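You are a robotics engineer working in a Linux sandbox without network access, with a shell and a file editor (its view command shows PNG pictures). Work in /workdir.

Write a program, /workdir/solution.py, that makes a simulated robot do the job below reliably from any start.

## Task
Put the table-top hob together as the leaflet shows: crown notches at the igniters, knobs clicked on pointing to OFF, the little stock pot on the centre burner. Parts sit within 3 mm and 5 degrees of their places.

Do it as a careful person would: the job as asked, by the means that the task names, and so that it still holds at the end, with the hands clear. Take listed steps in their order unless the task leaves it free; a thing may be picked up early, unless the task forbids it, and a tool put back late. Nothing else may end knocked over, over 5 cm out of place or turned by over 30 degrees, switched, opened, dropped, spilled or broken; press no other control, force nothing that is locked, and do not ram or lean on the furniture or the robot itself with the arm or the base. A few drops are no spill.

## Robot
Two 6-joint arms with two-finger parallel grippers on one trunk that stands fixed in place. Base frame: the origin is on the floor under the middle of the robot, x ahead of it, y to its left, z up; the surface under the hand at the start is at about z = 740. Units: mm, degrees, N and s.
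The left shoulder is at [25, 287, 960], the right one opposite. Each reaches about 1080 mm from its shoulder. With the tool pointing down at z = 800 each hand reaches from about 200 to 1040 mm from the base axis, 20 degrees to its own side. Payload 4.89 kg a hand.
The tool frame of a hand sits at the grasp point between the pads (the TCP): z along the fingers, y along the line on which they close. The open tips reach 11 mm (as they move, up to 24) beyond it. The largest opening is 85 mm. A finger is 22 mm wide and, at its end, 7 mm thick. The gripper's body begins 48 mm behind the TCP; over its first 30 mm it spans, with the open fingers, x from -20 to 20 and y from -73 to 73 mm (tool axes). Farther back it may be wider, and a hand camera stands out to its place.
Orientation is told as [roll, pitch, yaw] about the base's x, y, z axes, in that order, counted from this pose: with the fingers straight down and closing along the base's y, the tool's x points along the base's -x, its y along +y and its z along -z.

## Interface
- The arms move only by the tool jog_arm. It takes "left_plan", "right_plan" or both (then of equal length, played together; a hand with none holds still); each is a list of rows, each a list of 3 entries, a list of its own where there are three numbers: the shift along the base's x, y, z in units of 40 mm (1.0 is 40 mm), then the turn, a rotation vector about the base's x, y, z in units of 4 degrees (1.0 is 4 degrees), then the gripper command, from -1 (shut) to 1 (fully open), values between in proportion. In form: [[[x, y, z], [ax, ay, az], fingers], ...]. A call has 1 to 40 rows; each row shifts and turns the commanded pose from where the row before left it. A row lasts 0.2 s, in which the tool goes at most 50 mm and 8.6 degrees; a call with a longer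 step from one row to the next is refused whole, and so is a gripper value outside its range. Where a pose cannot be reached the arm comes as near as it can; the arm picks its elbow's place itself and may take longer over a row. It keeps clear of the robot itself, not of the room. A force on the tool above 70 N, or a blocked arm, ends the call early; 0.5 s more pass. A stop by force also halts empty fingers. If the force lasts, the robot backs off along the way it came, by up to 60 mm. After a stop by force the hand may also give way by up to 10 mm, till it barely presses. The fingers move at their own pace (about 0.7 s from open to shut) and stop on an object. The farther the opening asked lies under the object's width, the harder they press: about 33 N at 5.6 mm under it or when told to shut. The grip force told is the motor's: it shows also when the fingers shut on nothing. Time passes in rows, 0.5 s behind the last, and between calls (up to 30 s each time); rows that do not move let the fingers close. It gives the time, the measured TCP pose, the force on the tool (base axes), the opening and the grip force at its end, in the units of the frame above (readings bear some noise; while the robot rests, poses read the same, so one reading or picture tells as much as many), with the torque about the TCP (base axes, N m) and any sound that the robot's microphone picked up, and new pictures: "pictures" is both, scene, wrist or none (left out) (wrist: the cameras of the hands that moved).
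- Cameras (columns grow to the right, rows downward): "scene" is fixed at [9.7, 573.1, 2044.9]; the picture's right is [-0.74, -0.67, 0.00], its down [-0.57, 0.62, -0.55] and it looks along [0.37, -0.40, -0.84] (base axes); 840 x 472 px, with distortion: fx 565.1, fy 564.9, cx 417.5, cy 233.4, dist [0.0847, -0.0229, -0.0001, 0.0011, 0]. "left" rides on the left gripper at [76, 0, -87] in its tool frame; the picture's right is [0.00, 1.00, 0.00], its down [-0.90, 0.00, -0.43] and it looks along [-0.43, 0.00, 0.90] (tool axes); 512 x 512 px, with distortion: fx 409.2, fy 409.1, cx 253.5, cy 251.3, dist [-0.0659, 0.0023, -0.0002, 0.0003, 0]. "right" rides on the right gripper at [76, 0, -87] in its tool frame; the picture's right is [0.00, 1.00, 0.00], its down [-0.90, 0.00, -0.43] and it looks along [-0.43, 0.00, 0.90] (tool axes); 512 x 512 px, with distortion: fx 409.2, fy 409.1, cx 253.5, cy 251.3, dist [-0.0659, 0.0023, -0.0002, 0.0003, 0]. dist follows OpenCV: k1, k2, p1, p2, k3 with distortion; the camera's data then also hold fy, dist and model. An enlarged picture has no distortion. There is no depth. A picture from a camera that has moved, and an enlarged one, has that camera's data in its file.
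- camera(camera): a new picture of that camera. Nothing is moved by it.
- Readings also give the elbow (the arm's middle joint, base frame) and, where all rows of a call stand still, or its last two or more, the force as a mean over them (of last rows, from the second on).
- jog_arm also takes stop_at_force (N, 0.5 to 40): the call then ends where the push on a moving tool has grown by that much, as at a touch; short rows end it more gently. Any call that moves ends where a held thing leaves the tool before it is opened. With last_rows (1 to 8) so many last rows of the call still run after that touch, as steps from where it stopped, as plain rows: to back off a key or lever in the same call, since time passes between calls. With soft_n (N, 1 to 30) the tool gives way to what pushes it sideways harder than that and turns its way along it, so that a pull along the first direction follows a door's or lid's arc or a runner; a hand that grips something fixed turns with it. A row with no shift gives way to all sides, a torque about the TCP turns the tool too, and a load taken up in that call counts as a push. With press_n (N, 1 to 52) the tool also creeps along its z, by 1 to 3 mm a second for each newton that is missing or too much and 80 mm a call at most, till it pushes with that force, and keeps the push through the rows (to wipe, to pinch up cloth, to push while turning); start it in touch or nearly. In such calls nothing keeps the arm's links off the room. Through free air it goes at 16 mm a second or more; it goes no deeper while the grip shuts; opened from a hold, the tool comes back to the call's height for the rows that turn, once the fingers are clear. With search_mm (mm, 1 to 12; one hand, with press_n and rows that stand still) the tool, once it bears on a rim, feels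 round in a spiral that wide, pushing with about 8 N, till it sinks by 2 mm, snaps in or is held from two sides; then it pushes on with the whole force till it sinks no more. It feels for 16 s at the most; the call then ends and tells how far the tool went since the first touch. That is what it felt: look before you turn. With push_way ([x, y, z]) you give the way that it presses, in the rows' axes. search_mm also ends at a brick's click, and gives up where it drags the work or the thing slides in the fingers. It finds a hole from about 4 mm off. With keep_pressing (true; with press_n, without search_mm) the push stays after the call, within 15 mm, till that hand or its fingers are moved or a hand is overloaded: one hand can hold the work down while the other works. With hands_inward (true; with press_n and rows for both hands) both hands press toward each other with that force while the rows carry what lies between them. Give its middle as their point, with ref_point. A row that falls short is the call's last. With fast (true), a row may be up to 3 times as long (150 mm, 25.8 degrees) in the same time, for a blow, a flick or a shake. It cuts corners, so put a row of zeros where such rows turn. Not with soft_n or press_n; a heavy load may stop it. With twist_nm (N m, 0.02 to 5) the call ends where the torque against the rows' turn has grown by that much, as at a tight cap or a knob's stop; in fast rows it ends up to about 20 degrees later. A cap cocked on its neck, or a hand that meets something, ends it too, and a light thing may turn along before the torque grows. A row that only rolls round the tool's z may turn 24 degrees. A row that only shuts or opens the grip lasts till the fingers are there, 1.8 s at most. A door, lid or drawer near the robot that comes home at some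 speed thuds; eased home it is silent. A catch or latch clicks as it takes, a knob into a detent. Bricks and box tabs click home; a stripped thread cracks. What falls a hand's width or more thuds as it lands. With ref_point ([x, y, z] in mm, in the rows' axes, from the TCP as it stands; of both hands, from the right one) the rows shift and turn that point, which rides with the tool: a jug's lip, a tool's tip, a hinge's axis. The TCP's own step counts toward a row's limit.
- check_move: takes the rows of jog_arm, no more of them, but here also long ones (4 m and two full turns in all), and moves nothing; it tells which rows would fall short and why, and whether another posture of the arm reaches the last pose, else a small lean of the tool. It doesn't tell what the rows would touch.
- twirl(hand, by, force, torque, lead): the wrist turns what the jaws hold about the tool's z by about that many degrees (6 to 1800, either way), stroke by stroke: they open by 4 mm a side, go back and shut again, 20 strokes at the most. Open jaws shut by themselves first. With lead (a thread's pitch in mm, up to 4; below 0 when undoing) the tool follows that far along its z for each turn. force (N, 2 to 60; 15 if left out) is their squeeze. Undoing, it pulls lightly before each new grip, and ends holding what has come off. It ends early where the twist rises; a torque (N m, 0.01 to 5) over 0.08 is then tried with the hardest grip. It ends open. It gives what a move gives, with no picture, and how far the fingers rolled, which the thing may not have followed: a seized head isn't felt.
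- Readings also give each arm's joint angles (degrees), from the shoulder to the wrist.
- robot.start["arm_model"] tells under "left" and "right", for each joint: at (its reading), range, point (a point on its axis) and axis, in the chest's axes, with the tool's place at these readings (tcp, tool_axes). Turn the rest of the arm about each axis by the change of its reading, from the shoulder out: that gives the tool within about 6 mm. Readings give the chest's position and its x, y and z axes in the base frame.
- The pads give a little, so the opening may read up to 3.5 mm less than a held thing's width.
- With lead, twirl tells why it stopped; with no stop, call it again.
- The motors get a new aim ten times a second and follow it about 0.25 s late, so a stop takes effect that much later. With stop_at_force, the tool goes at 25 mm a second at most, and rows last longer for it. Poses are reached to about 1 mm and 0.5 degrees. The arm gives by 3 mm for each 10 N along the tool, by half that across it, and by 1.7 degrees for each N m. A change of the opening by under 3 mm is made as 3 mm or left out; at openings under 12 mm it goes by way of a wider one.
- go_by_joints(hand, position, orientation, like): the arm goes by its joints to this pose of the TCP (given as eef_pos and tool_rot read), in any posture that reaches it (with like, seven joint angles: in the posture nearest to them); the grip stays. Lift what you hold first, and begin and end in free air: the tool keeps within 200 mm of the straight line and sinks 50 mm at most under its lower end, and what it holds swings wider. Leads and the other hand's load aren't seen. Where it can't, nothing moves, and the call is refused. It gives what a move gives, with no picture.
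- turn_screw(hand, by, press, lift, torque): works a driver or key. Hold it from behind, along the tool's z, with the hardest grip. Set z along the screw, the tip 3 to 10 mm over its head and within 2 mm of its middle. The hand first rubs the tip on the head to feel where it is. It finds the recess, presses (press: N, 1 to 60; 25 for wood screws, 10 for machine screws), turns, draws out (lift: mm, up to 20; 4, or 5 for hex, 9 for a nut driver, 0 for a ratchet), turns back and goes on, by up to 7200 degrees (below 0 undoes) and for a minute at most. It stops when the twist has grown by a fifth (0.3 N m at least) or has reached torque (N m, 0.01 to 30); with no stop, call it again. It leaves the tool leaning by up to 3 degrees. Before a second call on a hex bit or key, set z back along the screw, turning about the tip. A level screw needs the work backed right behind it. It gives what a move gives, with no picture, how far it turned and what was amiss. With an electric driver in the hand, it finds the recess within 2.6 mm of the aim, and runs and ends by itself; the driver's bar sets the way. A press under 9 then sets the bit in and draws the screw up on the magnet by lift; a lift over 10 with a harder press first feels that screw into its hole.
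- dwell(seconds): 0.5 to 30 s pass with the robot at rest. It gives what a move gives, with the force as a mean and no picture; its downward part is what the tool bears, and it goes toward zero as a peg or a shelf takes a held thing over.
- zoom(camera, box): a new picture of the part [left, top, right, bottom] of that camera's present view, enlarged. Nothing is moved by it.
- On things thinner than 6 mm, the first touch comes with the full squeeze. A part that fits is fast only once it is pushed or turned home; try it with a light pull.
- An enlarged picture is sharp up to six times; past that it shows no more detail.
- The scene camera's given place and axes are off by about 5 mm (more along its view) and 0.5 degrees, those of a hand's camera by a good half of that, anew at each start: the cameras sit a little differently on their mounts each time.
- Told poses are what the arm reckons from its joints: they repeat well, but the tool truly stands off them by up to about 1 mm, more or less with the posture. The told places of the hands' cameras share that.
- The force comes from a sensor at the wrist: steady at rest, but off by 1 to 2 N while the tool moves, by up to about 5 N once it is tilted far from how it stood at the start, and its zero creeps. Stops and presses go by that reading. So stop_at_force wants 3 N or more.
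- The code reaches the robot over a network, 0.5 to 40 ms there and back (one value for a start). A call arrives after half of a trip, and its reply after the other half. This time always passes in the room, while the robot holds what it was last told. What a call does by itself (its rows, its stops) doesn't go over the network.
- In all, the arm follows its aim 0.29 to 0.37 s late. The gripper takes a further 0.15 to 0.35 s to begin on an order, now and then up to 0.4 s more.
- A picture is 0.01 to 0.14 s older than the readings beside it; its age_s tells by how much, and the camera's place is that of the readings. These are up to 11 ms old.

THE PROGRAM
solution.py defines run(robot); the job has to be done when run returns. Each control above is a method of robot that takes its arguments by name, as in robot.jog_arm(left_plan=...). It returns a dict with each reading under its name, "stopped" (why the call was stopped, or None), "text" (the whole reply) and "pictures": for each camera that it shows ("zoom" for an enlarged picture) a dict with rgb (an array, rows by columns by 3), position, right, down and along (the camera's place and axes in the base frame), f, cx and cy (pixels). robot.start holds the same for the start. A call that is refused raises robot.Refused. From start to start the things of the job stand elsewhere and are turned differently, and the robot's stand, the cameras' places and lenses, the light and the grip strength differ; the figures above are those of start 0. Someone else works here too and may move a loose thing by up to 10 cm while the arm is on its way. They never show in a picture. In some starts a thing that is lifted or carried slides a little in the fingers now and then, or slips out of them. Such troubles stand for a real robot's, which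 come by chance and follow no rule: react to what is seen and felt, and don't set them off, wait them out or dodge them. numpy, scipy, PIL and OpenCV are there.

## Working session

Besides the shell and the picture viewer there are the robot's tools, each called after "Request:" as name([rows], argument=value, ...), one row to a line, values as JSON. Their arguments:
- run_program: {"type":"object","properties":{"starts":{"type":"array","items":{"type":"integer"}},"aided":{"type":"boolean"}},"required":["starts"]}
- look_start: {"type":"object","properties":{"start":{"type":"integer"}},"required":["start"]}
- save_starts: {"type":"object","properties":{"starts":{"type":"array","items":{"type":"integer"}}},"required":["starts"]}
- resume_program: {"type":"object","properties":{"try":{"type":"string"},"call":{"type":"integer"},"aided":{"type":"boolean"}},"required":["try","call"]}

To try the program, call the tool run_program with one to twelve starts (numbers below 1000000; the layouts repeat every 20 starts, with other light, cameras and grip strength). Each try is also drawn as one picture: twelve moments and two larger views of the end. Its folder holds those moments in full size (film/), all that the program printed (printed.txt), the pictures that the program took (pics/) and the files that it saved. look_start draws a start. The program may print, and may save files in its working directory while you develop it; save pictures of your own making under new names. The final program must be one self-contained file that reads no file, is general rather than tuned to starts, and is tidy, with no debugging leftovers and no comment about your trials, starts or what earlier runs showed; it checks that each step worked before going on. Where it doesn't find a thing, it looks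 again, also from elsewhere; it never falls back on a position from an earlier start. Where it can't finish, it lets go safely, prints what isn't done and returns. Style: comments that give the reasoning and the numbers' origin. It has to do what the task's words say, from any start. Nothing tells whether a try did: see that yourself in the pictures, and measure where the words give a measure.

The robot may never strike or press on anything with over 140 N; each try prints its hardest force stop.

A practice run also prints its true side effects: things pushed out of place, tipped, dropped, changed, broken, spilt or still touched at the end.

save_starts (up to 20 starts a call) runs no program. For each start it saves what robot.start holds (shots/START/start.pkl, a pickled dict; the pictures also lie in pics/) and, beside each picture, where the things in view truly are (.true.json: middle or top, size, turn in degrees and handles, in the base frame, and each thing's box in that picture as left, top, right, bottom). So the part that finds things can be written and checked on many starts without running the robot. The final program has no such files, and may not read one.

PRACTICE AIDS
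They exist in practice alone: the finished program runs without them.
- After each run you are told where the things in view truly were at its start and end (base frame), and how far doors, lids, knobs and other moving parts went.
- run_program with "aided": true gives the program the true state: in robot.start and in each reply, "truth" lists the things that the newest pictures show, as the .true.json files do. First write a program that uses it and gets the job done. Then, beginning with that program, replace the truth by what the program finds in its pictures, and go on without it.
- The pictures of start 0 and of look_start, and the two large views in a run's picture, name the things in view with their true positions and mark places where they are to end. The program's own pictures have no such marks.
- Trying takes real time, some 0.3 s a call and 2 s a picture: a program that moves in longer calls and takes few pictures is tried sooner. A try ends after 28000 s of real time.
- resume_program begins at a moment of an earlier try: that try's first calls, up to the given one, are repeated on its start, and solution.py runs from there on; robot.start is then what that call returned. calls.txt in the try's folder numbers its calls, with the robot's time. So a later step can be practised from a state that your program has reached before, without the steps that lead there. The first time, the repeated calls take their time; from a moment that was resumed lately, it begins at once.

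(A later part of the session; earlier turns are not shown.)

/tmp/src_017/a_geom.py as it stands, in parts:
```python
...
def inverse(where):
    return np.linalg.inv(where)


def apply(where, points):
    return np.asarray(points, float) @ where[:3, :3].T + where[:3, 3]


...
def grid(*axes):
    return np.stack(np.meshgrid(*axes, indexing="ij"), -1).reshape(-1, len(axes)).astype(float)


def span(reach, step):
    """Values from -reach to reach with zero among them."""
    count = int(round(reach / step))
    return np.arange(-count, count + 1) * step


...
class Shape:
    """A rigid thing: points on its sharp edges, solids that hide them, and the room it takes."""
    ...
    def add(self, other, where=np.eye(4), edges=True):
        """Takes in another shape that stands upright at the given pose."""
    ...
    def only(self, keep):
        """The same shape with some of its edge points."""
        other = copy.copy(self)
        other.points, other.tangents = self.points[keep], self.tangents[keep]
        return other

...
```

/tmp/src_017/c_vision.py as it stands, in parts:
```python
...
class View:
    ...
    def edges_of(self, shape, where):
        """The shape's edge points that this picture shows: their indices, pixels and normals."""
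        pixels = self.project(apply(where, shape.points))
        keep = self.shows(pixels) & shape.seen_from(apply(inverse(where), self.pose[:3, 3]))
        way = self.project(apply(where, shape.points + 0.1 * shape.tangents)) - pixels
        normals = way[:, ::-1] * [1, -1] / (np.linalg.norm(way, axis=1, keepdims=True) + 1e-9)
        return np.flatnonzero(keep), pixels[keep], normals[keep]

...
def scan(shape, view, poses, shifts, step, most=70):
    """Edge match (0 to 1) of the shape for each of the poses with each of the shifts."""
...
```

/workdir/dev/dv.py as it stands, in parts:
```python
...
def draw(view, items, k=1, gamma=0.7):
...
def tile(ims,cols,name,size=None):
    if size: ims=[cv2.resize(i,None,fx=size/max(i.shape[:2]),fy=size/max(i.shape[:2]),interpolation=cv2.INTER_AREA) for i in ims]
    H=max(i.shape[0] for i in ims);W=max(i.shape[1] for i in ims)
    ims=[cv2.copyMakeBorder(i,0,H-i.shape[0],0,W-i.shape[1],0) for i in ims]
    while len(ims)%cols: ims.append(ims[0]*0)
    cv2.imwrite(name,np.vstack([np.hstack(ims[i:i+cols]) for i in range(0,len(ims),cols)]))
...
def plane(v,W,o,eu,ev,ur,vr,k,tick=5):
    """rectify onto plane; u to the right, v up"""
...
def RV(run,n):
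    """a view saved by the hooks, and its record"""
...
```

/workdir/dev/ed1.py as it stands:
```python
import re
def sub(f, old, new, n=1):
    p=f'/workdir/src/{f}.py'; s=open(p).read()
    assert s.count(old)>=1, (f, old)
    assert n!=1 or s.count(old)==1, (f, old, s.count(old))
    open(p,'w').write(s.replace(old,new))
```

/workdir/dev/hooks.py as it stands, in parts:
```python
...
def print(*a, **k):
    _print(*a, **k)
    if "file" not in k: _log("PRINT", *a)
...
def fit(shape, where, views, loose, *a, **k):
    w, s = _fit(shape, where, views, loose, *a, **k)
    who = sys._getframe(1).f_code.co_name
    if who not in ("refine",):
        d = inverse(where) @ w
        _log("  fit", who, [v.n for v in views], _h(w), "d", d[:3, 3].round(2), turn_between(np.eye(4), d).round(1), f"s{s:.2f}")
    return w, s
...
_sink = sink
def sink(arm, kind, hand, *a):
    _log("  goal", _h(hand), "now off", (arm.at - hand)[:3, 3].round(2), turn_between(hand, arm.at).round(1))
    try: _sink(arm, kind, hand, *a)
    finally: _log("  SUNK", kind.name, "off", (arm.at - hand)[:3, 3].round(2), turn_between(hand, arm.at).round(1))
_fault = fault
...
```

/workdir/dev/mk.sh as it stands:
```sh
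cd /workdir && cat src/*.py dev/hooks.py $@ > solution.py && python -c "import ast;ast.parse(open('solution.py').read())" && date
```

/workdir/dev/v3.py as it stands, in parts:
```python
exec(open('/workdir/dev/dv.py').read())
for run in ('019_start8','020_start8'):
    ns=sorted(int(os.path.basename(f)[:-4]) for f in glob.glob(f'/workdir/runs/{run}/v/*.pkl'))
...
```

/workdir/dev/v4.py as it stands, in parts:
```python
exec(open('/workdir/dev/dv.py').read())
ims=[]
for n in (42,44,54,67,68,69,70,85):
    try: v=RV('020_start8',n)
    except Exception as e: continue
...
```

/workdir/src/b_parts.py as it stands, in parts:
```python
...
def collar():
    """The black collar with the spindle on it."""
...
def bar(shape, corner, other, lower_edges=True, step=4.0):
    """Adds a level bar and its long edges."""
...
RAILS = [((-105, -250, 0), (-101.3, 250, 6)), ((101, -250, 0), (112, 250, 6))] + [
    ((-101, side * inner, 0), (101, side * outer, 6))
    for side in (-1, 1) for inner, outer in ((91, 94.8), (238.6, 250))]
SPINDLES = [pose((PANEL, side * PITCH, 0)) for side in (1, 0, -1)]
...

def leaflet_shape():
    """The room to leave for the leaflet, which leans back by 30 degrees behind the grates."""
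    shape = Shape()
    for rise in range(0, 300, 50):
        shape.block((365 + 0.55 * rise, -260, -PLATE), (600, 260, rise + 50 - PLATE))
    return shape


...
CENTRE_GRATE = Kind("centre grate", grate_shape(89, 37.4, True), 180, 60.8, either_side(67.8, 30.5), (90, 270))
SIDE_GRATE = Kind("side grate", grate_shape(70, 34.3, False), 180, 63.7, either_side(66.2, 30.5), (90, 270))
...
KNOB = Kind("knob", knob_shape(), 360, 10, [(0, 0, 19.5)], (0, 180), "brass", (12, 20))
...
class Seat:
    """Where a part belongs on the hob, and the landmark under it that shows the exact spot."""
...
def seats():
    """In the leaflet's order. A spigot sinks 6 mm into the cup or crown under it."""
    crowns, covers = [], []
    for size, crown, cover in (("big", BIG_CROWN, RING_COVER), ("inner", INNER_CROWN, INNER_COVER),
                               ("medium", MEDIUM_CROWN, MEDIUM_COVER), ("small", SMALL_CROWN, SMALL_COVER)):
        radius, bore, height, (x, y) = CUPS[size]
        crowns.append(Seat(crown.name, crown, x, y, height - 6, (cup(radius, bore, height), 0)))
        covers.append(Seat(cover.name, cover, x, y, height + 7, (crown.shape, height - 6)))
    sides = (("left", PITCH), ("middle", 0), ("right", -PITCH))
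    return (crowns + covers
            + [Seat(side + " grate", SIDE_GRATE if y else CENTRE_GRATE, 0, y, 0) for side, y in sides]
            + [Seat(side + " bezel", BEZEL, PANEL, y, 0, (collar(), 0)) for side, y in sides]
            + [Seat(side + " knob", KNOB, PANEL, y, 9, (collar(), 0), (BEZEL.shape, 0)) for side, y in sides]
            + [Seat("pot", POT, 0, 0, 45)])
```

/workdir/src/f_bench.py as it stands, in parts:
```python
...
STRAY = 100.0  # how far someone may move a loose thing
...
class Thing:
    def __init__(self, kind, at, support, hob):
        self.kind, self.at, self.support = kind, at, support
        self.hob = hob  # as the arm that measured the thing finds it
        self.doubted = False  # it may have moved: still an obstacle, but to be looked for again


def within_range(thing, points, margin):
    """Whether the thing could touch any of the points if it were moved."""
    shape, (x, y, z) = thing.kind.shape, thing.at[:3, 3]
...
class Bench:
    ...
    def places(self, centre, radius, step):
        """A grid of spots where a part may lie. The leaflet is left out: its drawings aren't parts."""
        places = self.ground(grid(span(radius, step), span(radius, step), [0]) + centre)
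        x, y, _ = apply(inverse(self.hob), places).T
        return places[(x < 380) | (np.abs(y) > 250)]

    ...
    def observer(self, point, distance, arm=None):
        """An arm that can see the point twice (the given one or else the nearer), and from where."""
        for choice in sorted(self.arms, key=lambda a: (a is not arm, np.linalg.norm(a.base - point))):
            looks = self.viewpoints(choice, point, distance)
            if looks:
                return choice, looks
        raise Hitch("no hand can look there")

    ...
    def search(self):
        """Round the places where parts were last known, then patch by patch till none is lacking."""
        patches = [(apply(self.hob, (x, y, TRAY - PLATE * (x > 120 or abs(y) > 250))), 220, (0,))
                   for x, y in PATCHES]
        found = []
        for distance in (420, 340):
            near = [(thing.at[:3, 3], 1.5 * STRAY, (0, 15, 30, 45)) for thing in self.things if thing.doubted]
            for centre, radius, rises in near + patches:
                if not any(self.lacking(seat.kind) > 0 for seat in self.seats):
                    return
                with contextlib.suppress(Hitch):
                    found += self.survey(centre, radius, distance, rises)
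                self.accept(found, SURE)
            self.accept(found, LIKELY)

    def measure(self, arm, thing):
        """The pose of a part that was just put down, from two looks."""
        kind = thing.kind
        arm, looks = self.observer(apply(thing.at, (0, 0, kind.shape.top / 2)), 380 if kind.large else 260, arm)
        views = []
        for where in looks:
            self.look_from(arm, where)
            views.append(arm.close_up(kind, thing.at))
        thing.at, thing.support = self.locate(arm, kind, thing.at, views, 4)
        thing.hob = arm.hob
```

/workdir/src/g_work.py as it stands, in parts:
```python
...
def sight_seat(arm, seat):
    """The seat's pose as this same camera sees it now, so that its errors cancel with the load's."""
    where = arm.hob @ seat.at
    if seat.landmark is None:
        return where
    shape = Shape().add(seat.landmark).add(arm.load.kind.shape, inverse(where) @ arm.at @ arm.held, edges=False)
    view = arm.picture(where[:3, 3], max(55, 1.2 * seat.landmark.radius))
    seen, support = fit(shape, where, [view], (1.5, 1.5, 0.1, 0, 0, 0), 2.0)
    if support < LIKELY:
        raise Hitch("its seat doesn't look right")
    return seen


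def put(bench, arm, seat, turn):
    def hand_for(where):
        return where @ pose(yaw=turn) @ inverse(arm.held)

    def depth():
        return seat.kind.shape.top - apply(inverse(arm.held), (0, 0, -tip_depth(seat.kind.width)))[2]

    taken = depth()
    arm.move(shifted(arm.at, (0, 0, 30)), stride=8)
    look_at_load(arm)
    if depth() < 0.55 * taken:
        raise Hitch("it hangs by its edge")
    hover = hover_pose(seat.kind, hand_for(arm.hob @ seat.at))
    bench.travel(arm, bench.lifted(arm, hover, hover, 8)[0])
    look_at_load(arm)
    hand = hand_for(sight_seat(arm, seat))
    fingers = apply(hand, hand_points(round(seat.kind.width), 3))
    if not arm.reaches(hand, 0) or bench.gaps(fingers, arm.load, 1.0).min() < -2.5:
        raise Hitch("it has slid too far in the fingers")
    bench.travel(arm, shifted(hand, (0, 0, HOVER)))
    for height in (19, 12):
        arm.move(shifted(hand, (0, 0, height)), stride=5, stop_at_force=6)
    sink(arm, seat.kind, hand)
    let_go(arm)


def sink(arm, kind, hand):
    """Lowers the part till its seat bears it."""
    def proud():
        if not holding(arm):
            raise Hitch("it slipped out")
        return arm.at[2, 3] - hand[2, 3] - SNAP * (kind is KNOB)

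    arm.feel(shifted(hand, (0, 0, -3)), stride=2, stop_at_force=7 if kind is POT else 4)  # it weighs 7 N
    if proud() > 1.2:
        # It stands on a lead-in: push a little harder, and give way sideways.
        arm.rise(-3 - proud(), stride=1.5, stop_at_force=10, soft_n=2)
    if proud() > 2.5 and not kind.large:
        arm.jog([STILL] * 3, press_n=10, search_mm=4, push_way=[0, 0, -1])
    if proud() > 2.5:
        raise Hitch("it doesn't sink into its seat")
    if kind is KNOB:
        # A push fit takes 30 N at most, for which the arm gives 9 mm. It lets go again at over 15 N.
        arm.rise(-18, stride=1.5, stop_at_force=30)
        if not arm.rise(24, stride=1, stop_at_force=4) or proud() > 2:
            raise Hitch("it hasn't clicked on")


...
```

View /tmp/a.png

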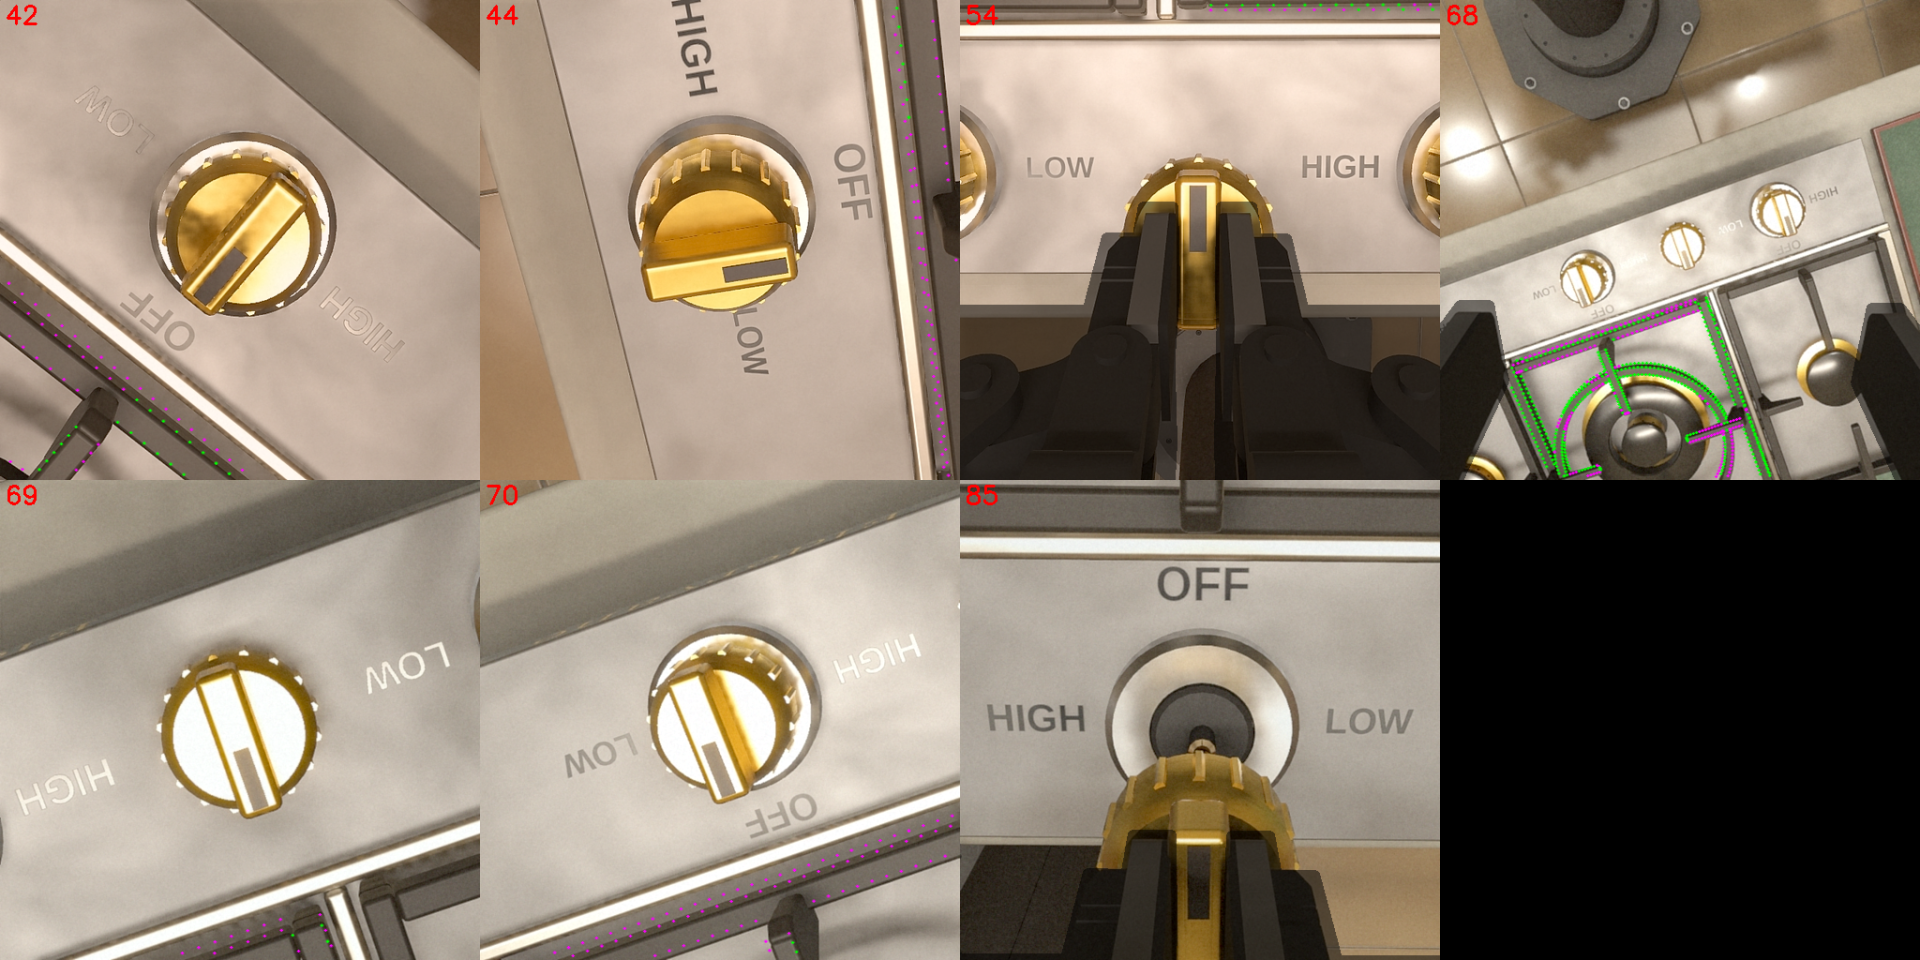

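```bash
cd /workdir; cat > dev/v5.py <<'E'
exec(open('/workdir/dev/dv.py').read())
def f(run,ns):
    vs=[RV(run,n) for n in ns]; h=vs[0].r['hob']
    sh=grid(span(6,.25),[0],[0]); sc=sum(scan(CENTRE_GRATE.shape,v,[h],sh@h[:3,:3].T,0.3,3000)[0] for v in vs)
    print(run,ns,sh[sc.argmax()],sc.max().round(3))
for ns in ([31],[32],[42],[44],[54],[68],[69],[70]): f('020_start8',ns)
for ns in ([77],[87],[89],[182],[194],[196]):
    try: f('019_start8',ns)
    except Exception as e: print(ns,'x')
ims=[]
for run,n in (('019_start8',194),('019_start8',196),('020_start8',42),('020_start8',44),('020_start8',32),('020_start8',70)):
    v=RV(run,n); im=plane(v,v.r['hob'],(0,0,22.4),(0,-1,0),(1,0,0),(-50,50),(-125,-75),6); cv2.putText(im,f'{run} {n}',(5,25),0,.7,(0,0,255),2); ims.append(im)
tile(ims,3,'/tmp/a.png')
E
python dev/v5.py
```

```text
020_start8 [31] [1.25 0.   0.  ] 0.163
020_start8 [32] [1.5 0.  0. ] 0.071
020_start8 [42] [1. 0. 0.] 0.095
020_start8 [44] [1.75 0.   0.  ] 0.118
020_start8 [54] [-3.5  0.   0. ] 0.063
020_start8 [68] [1.75 0.   0.  ] 0.765
020_start8 [69] [-6.  0.  0.] 0.034
020_start8 [70] [2. 0. 0.] 0.125
019_start8 [77] [1. 0. 0.] 0.338
019_start8 [87] [0.75 0.   0.  ] 0.059
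019_start8 [89] [1. 0. 0.] 0.103
019_start8 [182] [1.5 0.  0. ] 0.178
019_start8 [194] [0.75 0.   0.  ] 0.095
019_start8 [196] [1. 0. 0.] 0.117
```

View /tmp/a.png

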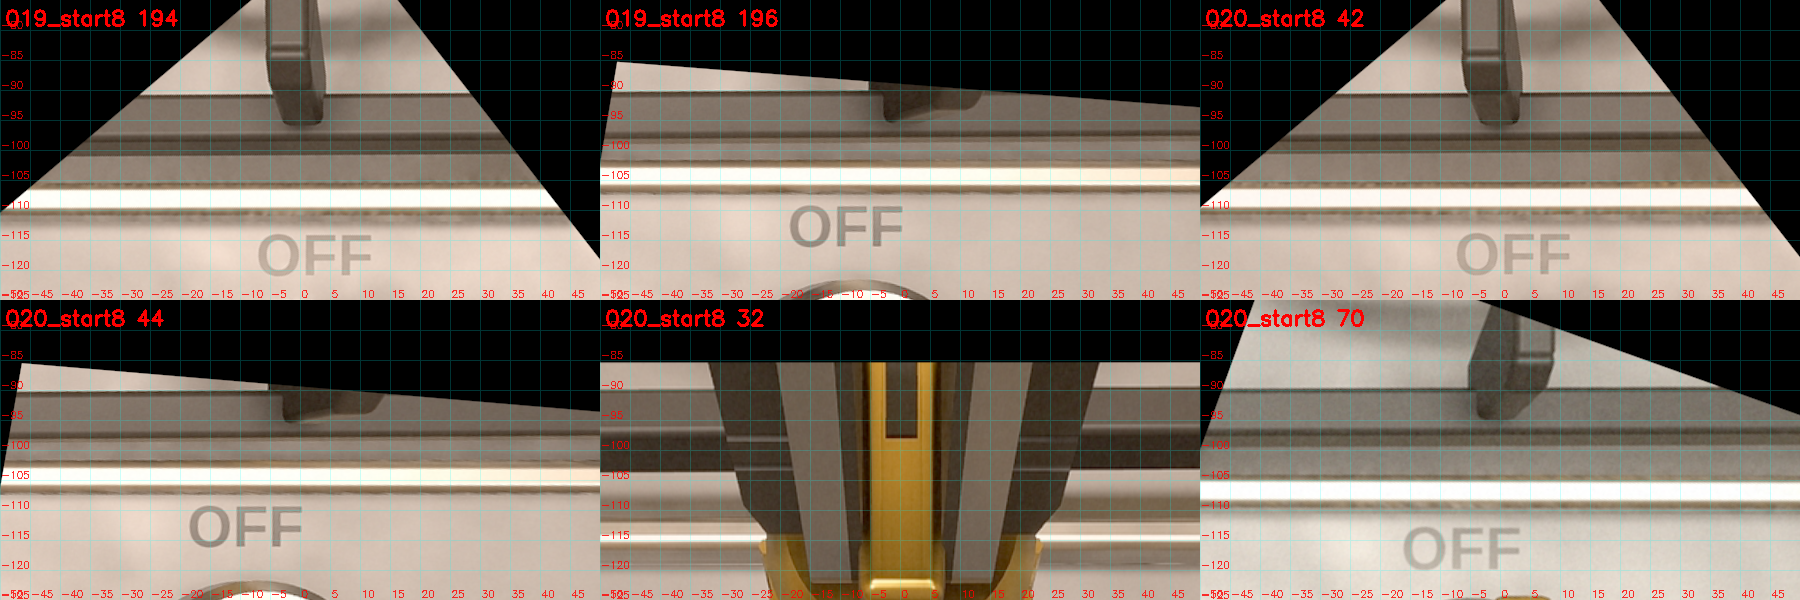

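```bash
cd /workdir; ls runs/020_start8/film runs/019_start8/film | tr '\n' ' '; python - <<'E'
import cv2,glob,numpy as np
out=[]
for r in ('019','020'):
    fs=sorted(f for f in glob.glob(f'/workdir/runs/{r}_start8/film/*.png'))
    row=[]
    for f in fs[:8]:
        im=cv2.imread(f); c=im[160:280,320:460]; c=cv2.resize((255*(c/255.)**.6).astype(np.uint8),None,fx=3,fy=3,interpolation=cv2.INTER_CUBIC); cv2.putText(c,r+' '+f.split('/')[-1],(3,18),0,.6,(0,0,255),2); row.append(c)
    out+= [np.hstack(row[:4]),np.hstack(row[4:8])]
cv2.imwrite('/tmp/a.png',np.vstack(out)); print(im.shape)
E
```

```text
runs/019_start8/film: 00_765s.png 01_809s.png 02_897s.png 03_952s.png 04_1002s.png 05_1062s.png 06_1180s.png 07_1245s.png 08_1314s.png 09_1384s.png 10_1543s.png 11_1588s.png  runs/020_start8/film: 00_875s.png 01_928s.png 02_979s.png 03_1091s.png 04_1152s.png 05_1214s.png 06_1284s.png 07_1354s.png 08_1427s.png 09_1587s.png 10_1673s.png 11_1731s.png (400, 640, 3)
```

View /tmp/a.png

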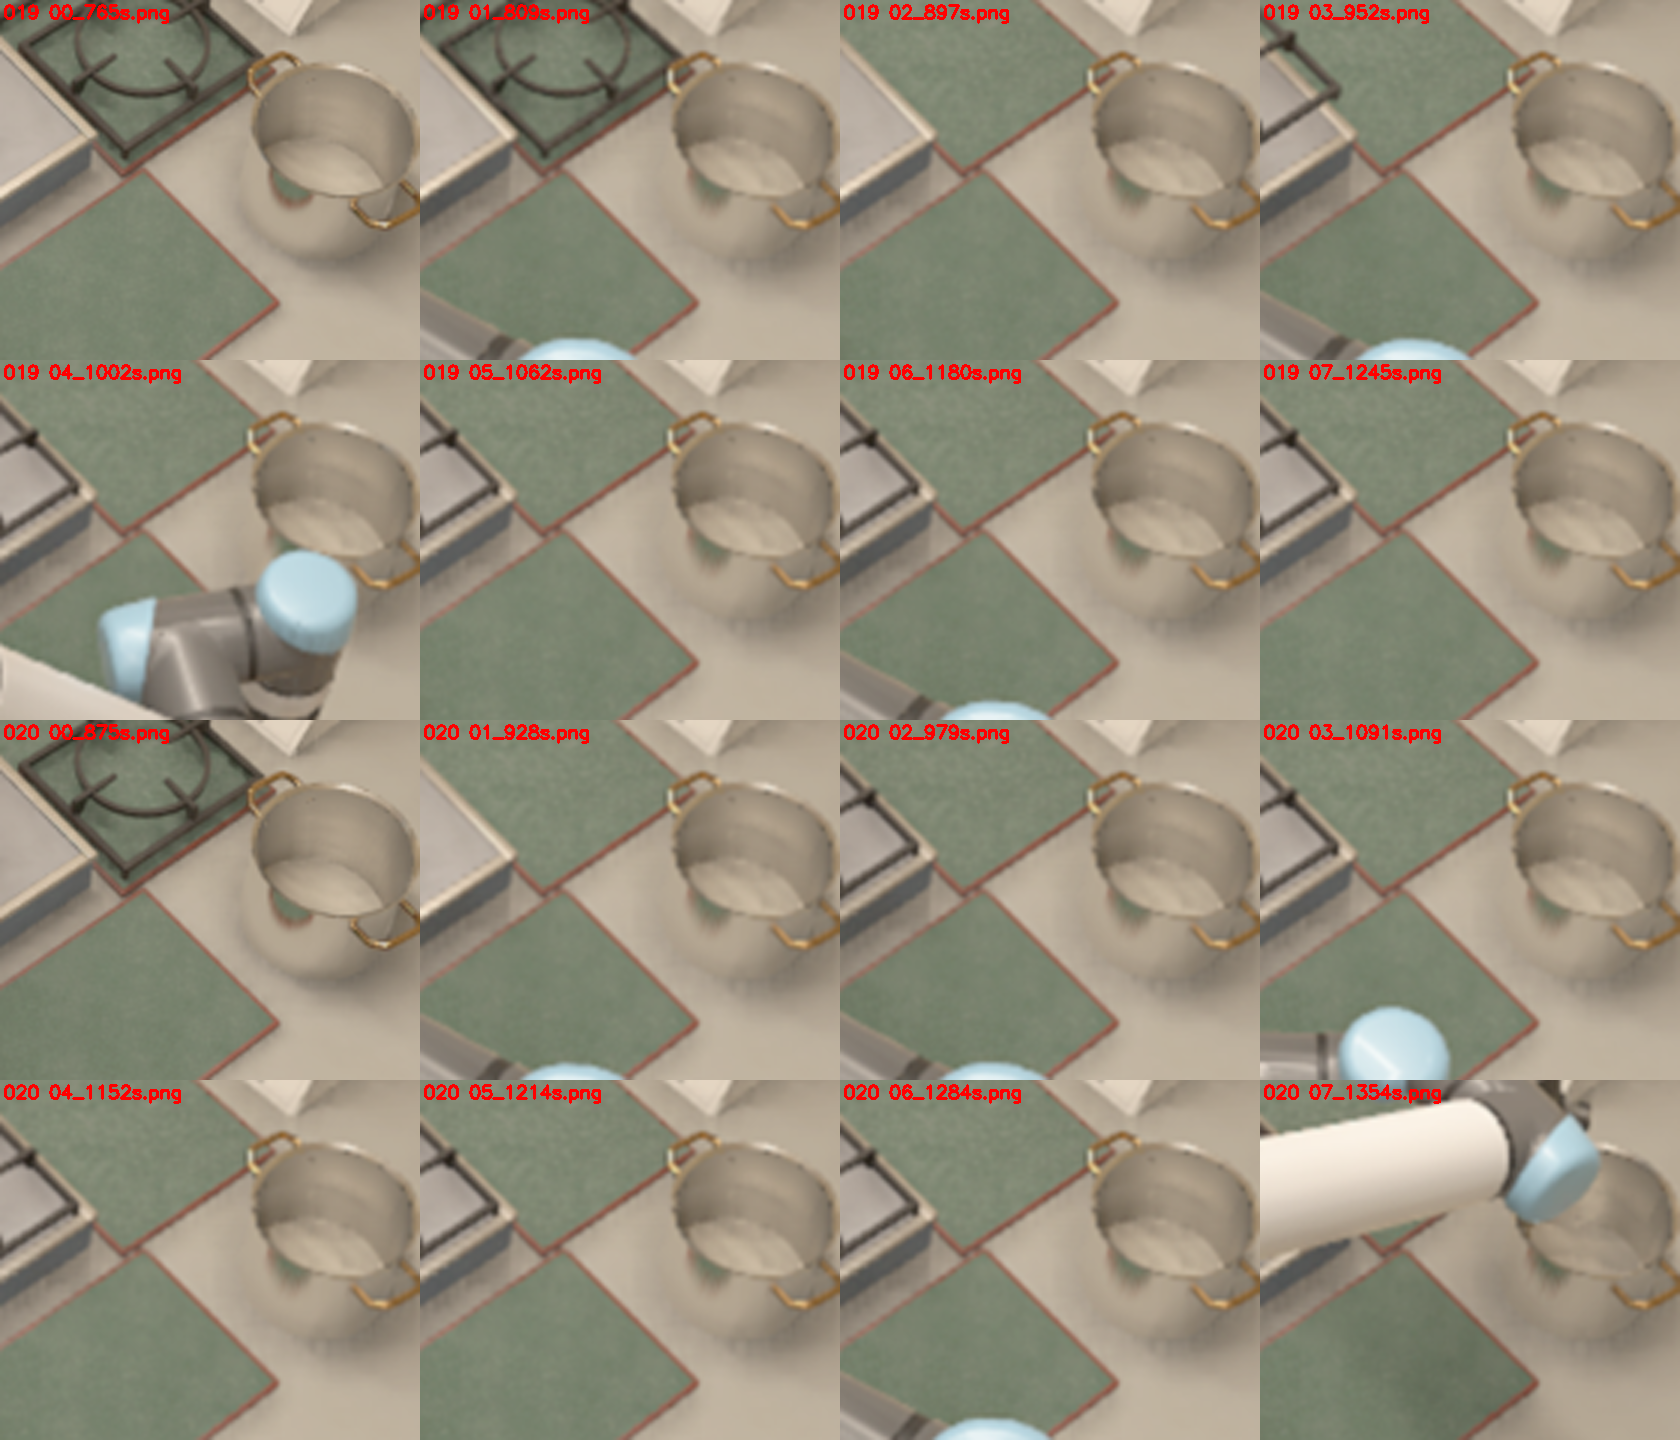

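```bash
cd /workdir; python - <<'E'
import cv2,glob,numpy as np
row=[]
for f in ('019_start8/film/04_1002s','019_start8/film/05_1062s','020_start8/film/01_928s','020_start8/film/03_1091s','020_start8/film/06_1284s'):
    im=cv2.imread(f'/workdir/runs/{f}.png'); c=im[115:205,235:325]; c=cv2.resize((255*(c/255.)**.6).astype(np.uint8),None,fx=4,fy=4,interpolation=cv2.INTER_CUBIC); cv2.putText(c,f[:3]+f[-6:],(3,18),0,.6,(0,0,255),2); row.append(c)
d=[cv2.absdiff(r,row[3])*3 for r in row]
cv2.imwrite('/tmp/a.png',np.vstack([np.hstack(row),np.hstack(d)]))
E
```

```text
(no output)
```

View /tmp/a.png

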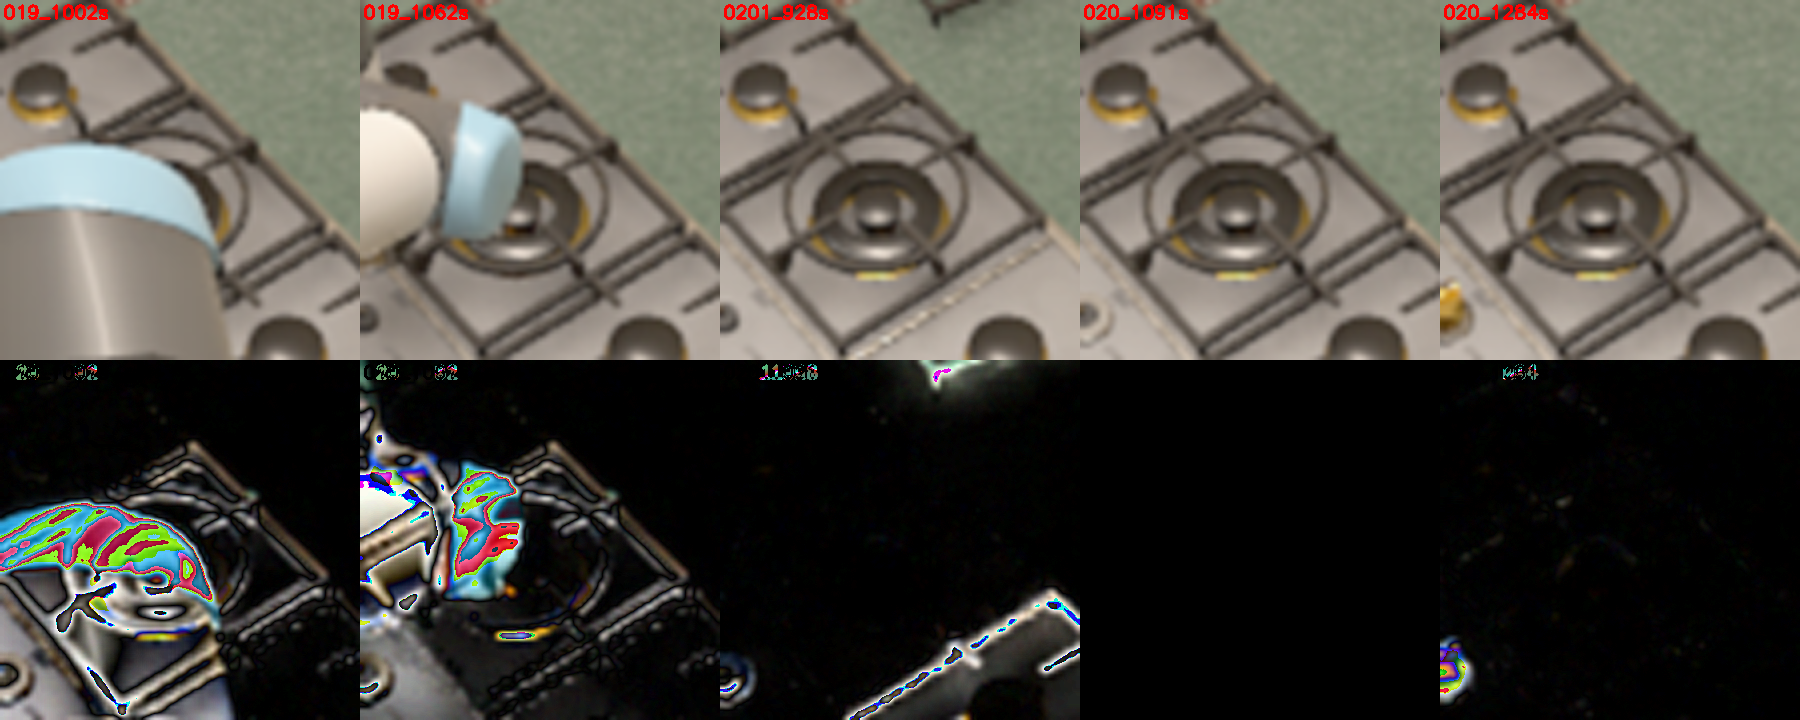

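```bash
cd /workdir; cat > /tmp/e.py <<'E'
exec(open('/workdir/dev/ed1.py').read())
sub('f_bench','''            near = [(thing.at[:3, 3], 1.5 * STRAY, (0, 15, 30, 45)) for thing in self.things if thing.doubted]''',
'''            near = [(thing.middle(), 1.5 * STRAY, (0, 15, 30, 45)) for thing in self.things if thing.doubted]''')
sub('f_bench','''still an obstacle, but to be looked for again
''','''still an obstacle, but to be looked for again

    def middle(self):
        return apply(self.at, (0, 0, self.kind.shape.top / 2))
''')
sub('f_bench','''self.observer(apply(thing.at, (0, 0, kind.shape.top / 2)), 380''','''self.observer(thing.middle(), 380''')
sub('f_bench','''grid(span(radius, step), span(radius, step), [0]) + centre)''','''grid(span(radius, step), span(radius, step), [0]) + centre)''')
sub('g_work','''    sink(arm, seat.kind, hand)''','''    sink(arm, seat, hand)''')
sub('g_work','''def sink(arm, kind, hand):
    """Lowers the part till its seat bears it."""
    def proud():''','''def sink(arm, seat, hand):
    """Lowers the part till its seat bears it."""
    kind = seat.kind
    clicks = kind is KNOB and seat.landmark is not None

    def proud():''')
sub('g_work','SNAP * (kind is KNOB)','SNAP * clicks')
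sub('g_work','''    if kind is KNOB:
        # A push''','''    if clicks:
        # A push''')
sub('b_parts','''def leaflet_shape():''','''def pocket(y):
    """The rails round the grate whose middle is at this y."""
    shape = Shape()
    for corner, other in RAILS:
        bar(shape, np.subtract(corner, (0, y, 0)), np.subtract(other, (0, y, 0)), step=2.0)
    shape.radius = 135.0
    return shape.only(np.abs(shape.points[:, 1]) < 100)


def leaflet_shape():''')
sub('b_parts','''            + [Seat(side + " grate", SIDE_GRATE if y else CENTRE_GRATE, 0, y, 0) for side, y in sides]''',
'''            + [Seat(side + " grate", SIDE_GRATE if y else CENTRE_GRATE, 0, y, 0, (pocket(y), 0))
               for side, y in sides]''')
sub('g_work','''max(55, 1.2 * seat.landmark.radius))''','''max(55, 1.2 * np.abs(seat.landmark.points).max()))''')
sub('b_parts','''    shape.radius = 135.0
''','')
E
python /tmp/e.py; sed -i 's/def sink(arm, kind, hand, \*a):/def sink(arm, seat, hand, *a):/; s/try: _sink(arm, kind, hand, \*a)/try: _sink(arm, seat, hand, *a)/; s/"  SUNK", kind.name/"  SUNK", seat.name/' dev/hooks.py
cat > dev/v6.py <<'E'
exec(open('/workdir/dev/dv.py').read())
S={s.name:s for s in seats()}; ims=[]
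for run,n,name in (('018_start8',37,'left grate'),('019_start8',10,'middle grate'),('019_start8',32,'right grate')):
    v=RV(run,n); r=v.r; seat=S[name]; where=r['hob']@seat.at
    shape = Shape().add(seat.landmark).add(seat.kind.shape, inverse(where) @ r['at'] @ r['held'], edges=False)
    seen,s=fit(shape,where,[v],(1.5,1.5,.1,0,0,0),2.0); print((inverse(where)@seen)[:3,3],s,len(v.edges_of(shape,where)[0]))
    ims.append(draw(v,[(shape,seen)]))
tile(ims,3,'/tmp/a.png',600)
E
python dev/v6.py
```

```text
[-0.11  0.1   0.03] 0.897053599357605 449
[-1.52 -0.33 -0.01] 0.7901224493980408 242
[-0.75 -0.36 -0.07] 0.8279234766960144 534
```

View /tmp/a.png

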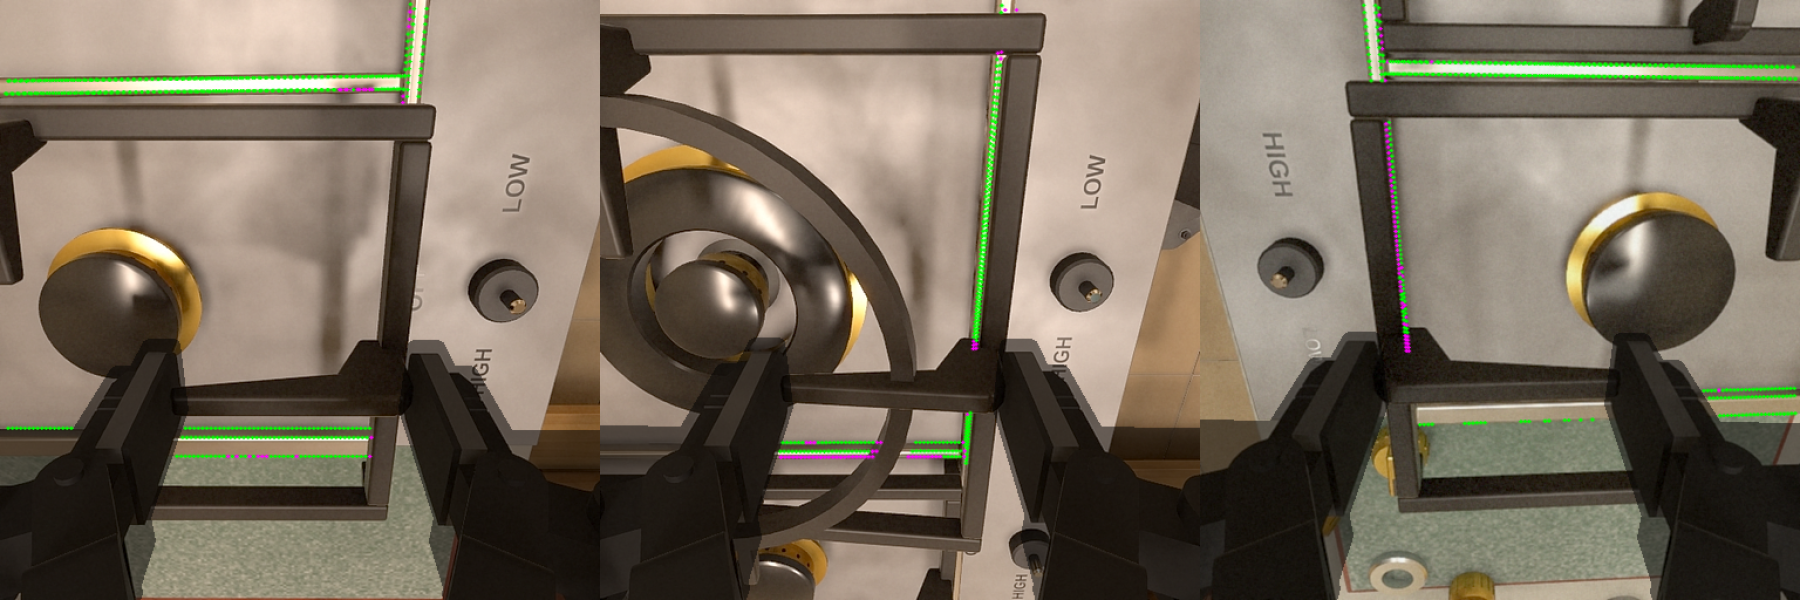

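```bash
cd /workdir; cat > /tmp/e.py <<'E'
exec(open('/workdir/dev/ed1.py').read())
sub('b_parts','''    """The rails round the grate whose middle is at this y."""
    shape = Shape()''','''    """The rails round the grate whose middle is at this y, and the collar before them."""
    shape = Shape().add(collar(), SPINDLES[1])''')
E
python /tmp/e.py; python dev/v6.py; sh dev/mk.sh
```

```text
[-0.16  0.1   0.04] 0.8977475166320801 595
[-0.2  -0.1  -0.15] 0.6941895484924316 388
[-0.98 -0.37 -0.01] 0.8247277140617371 682
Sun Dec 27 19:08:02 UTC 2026
```

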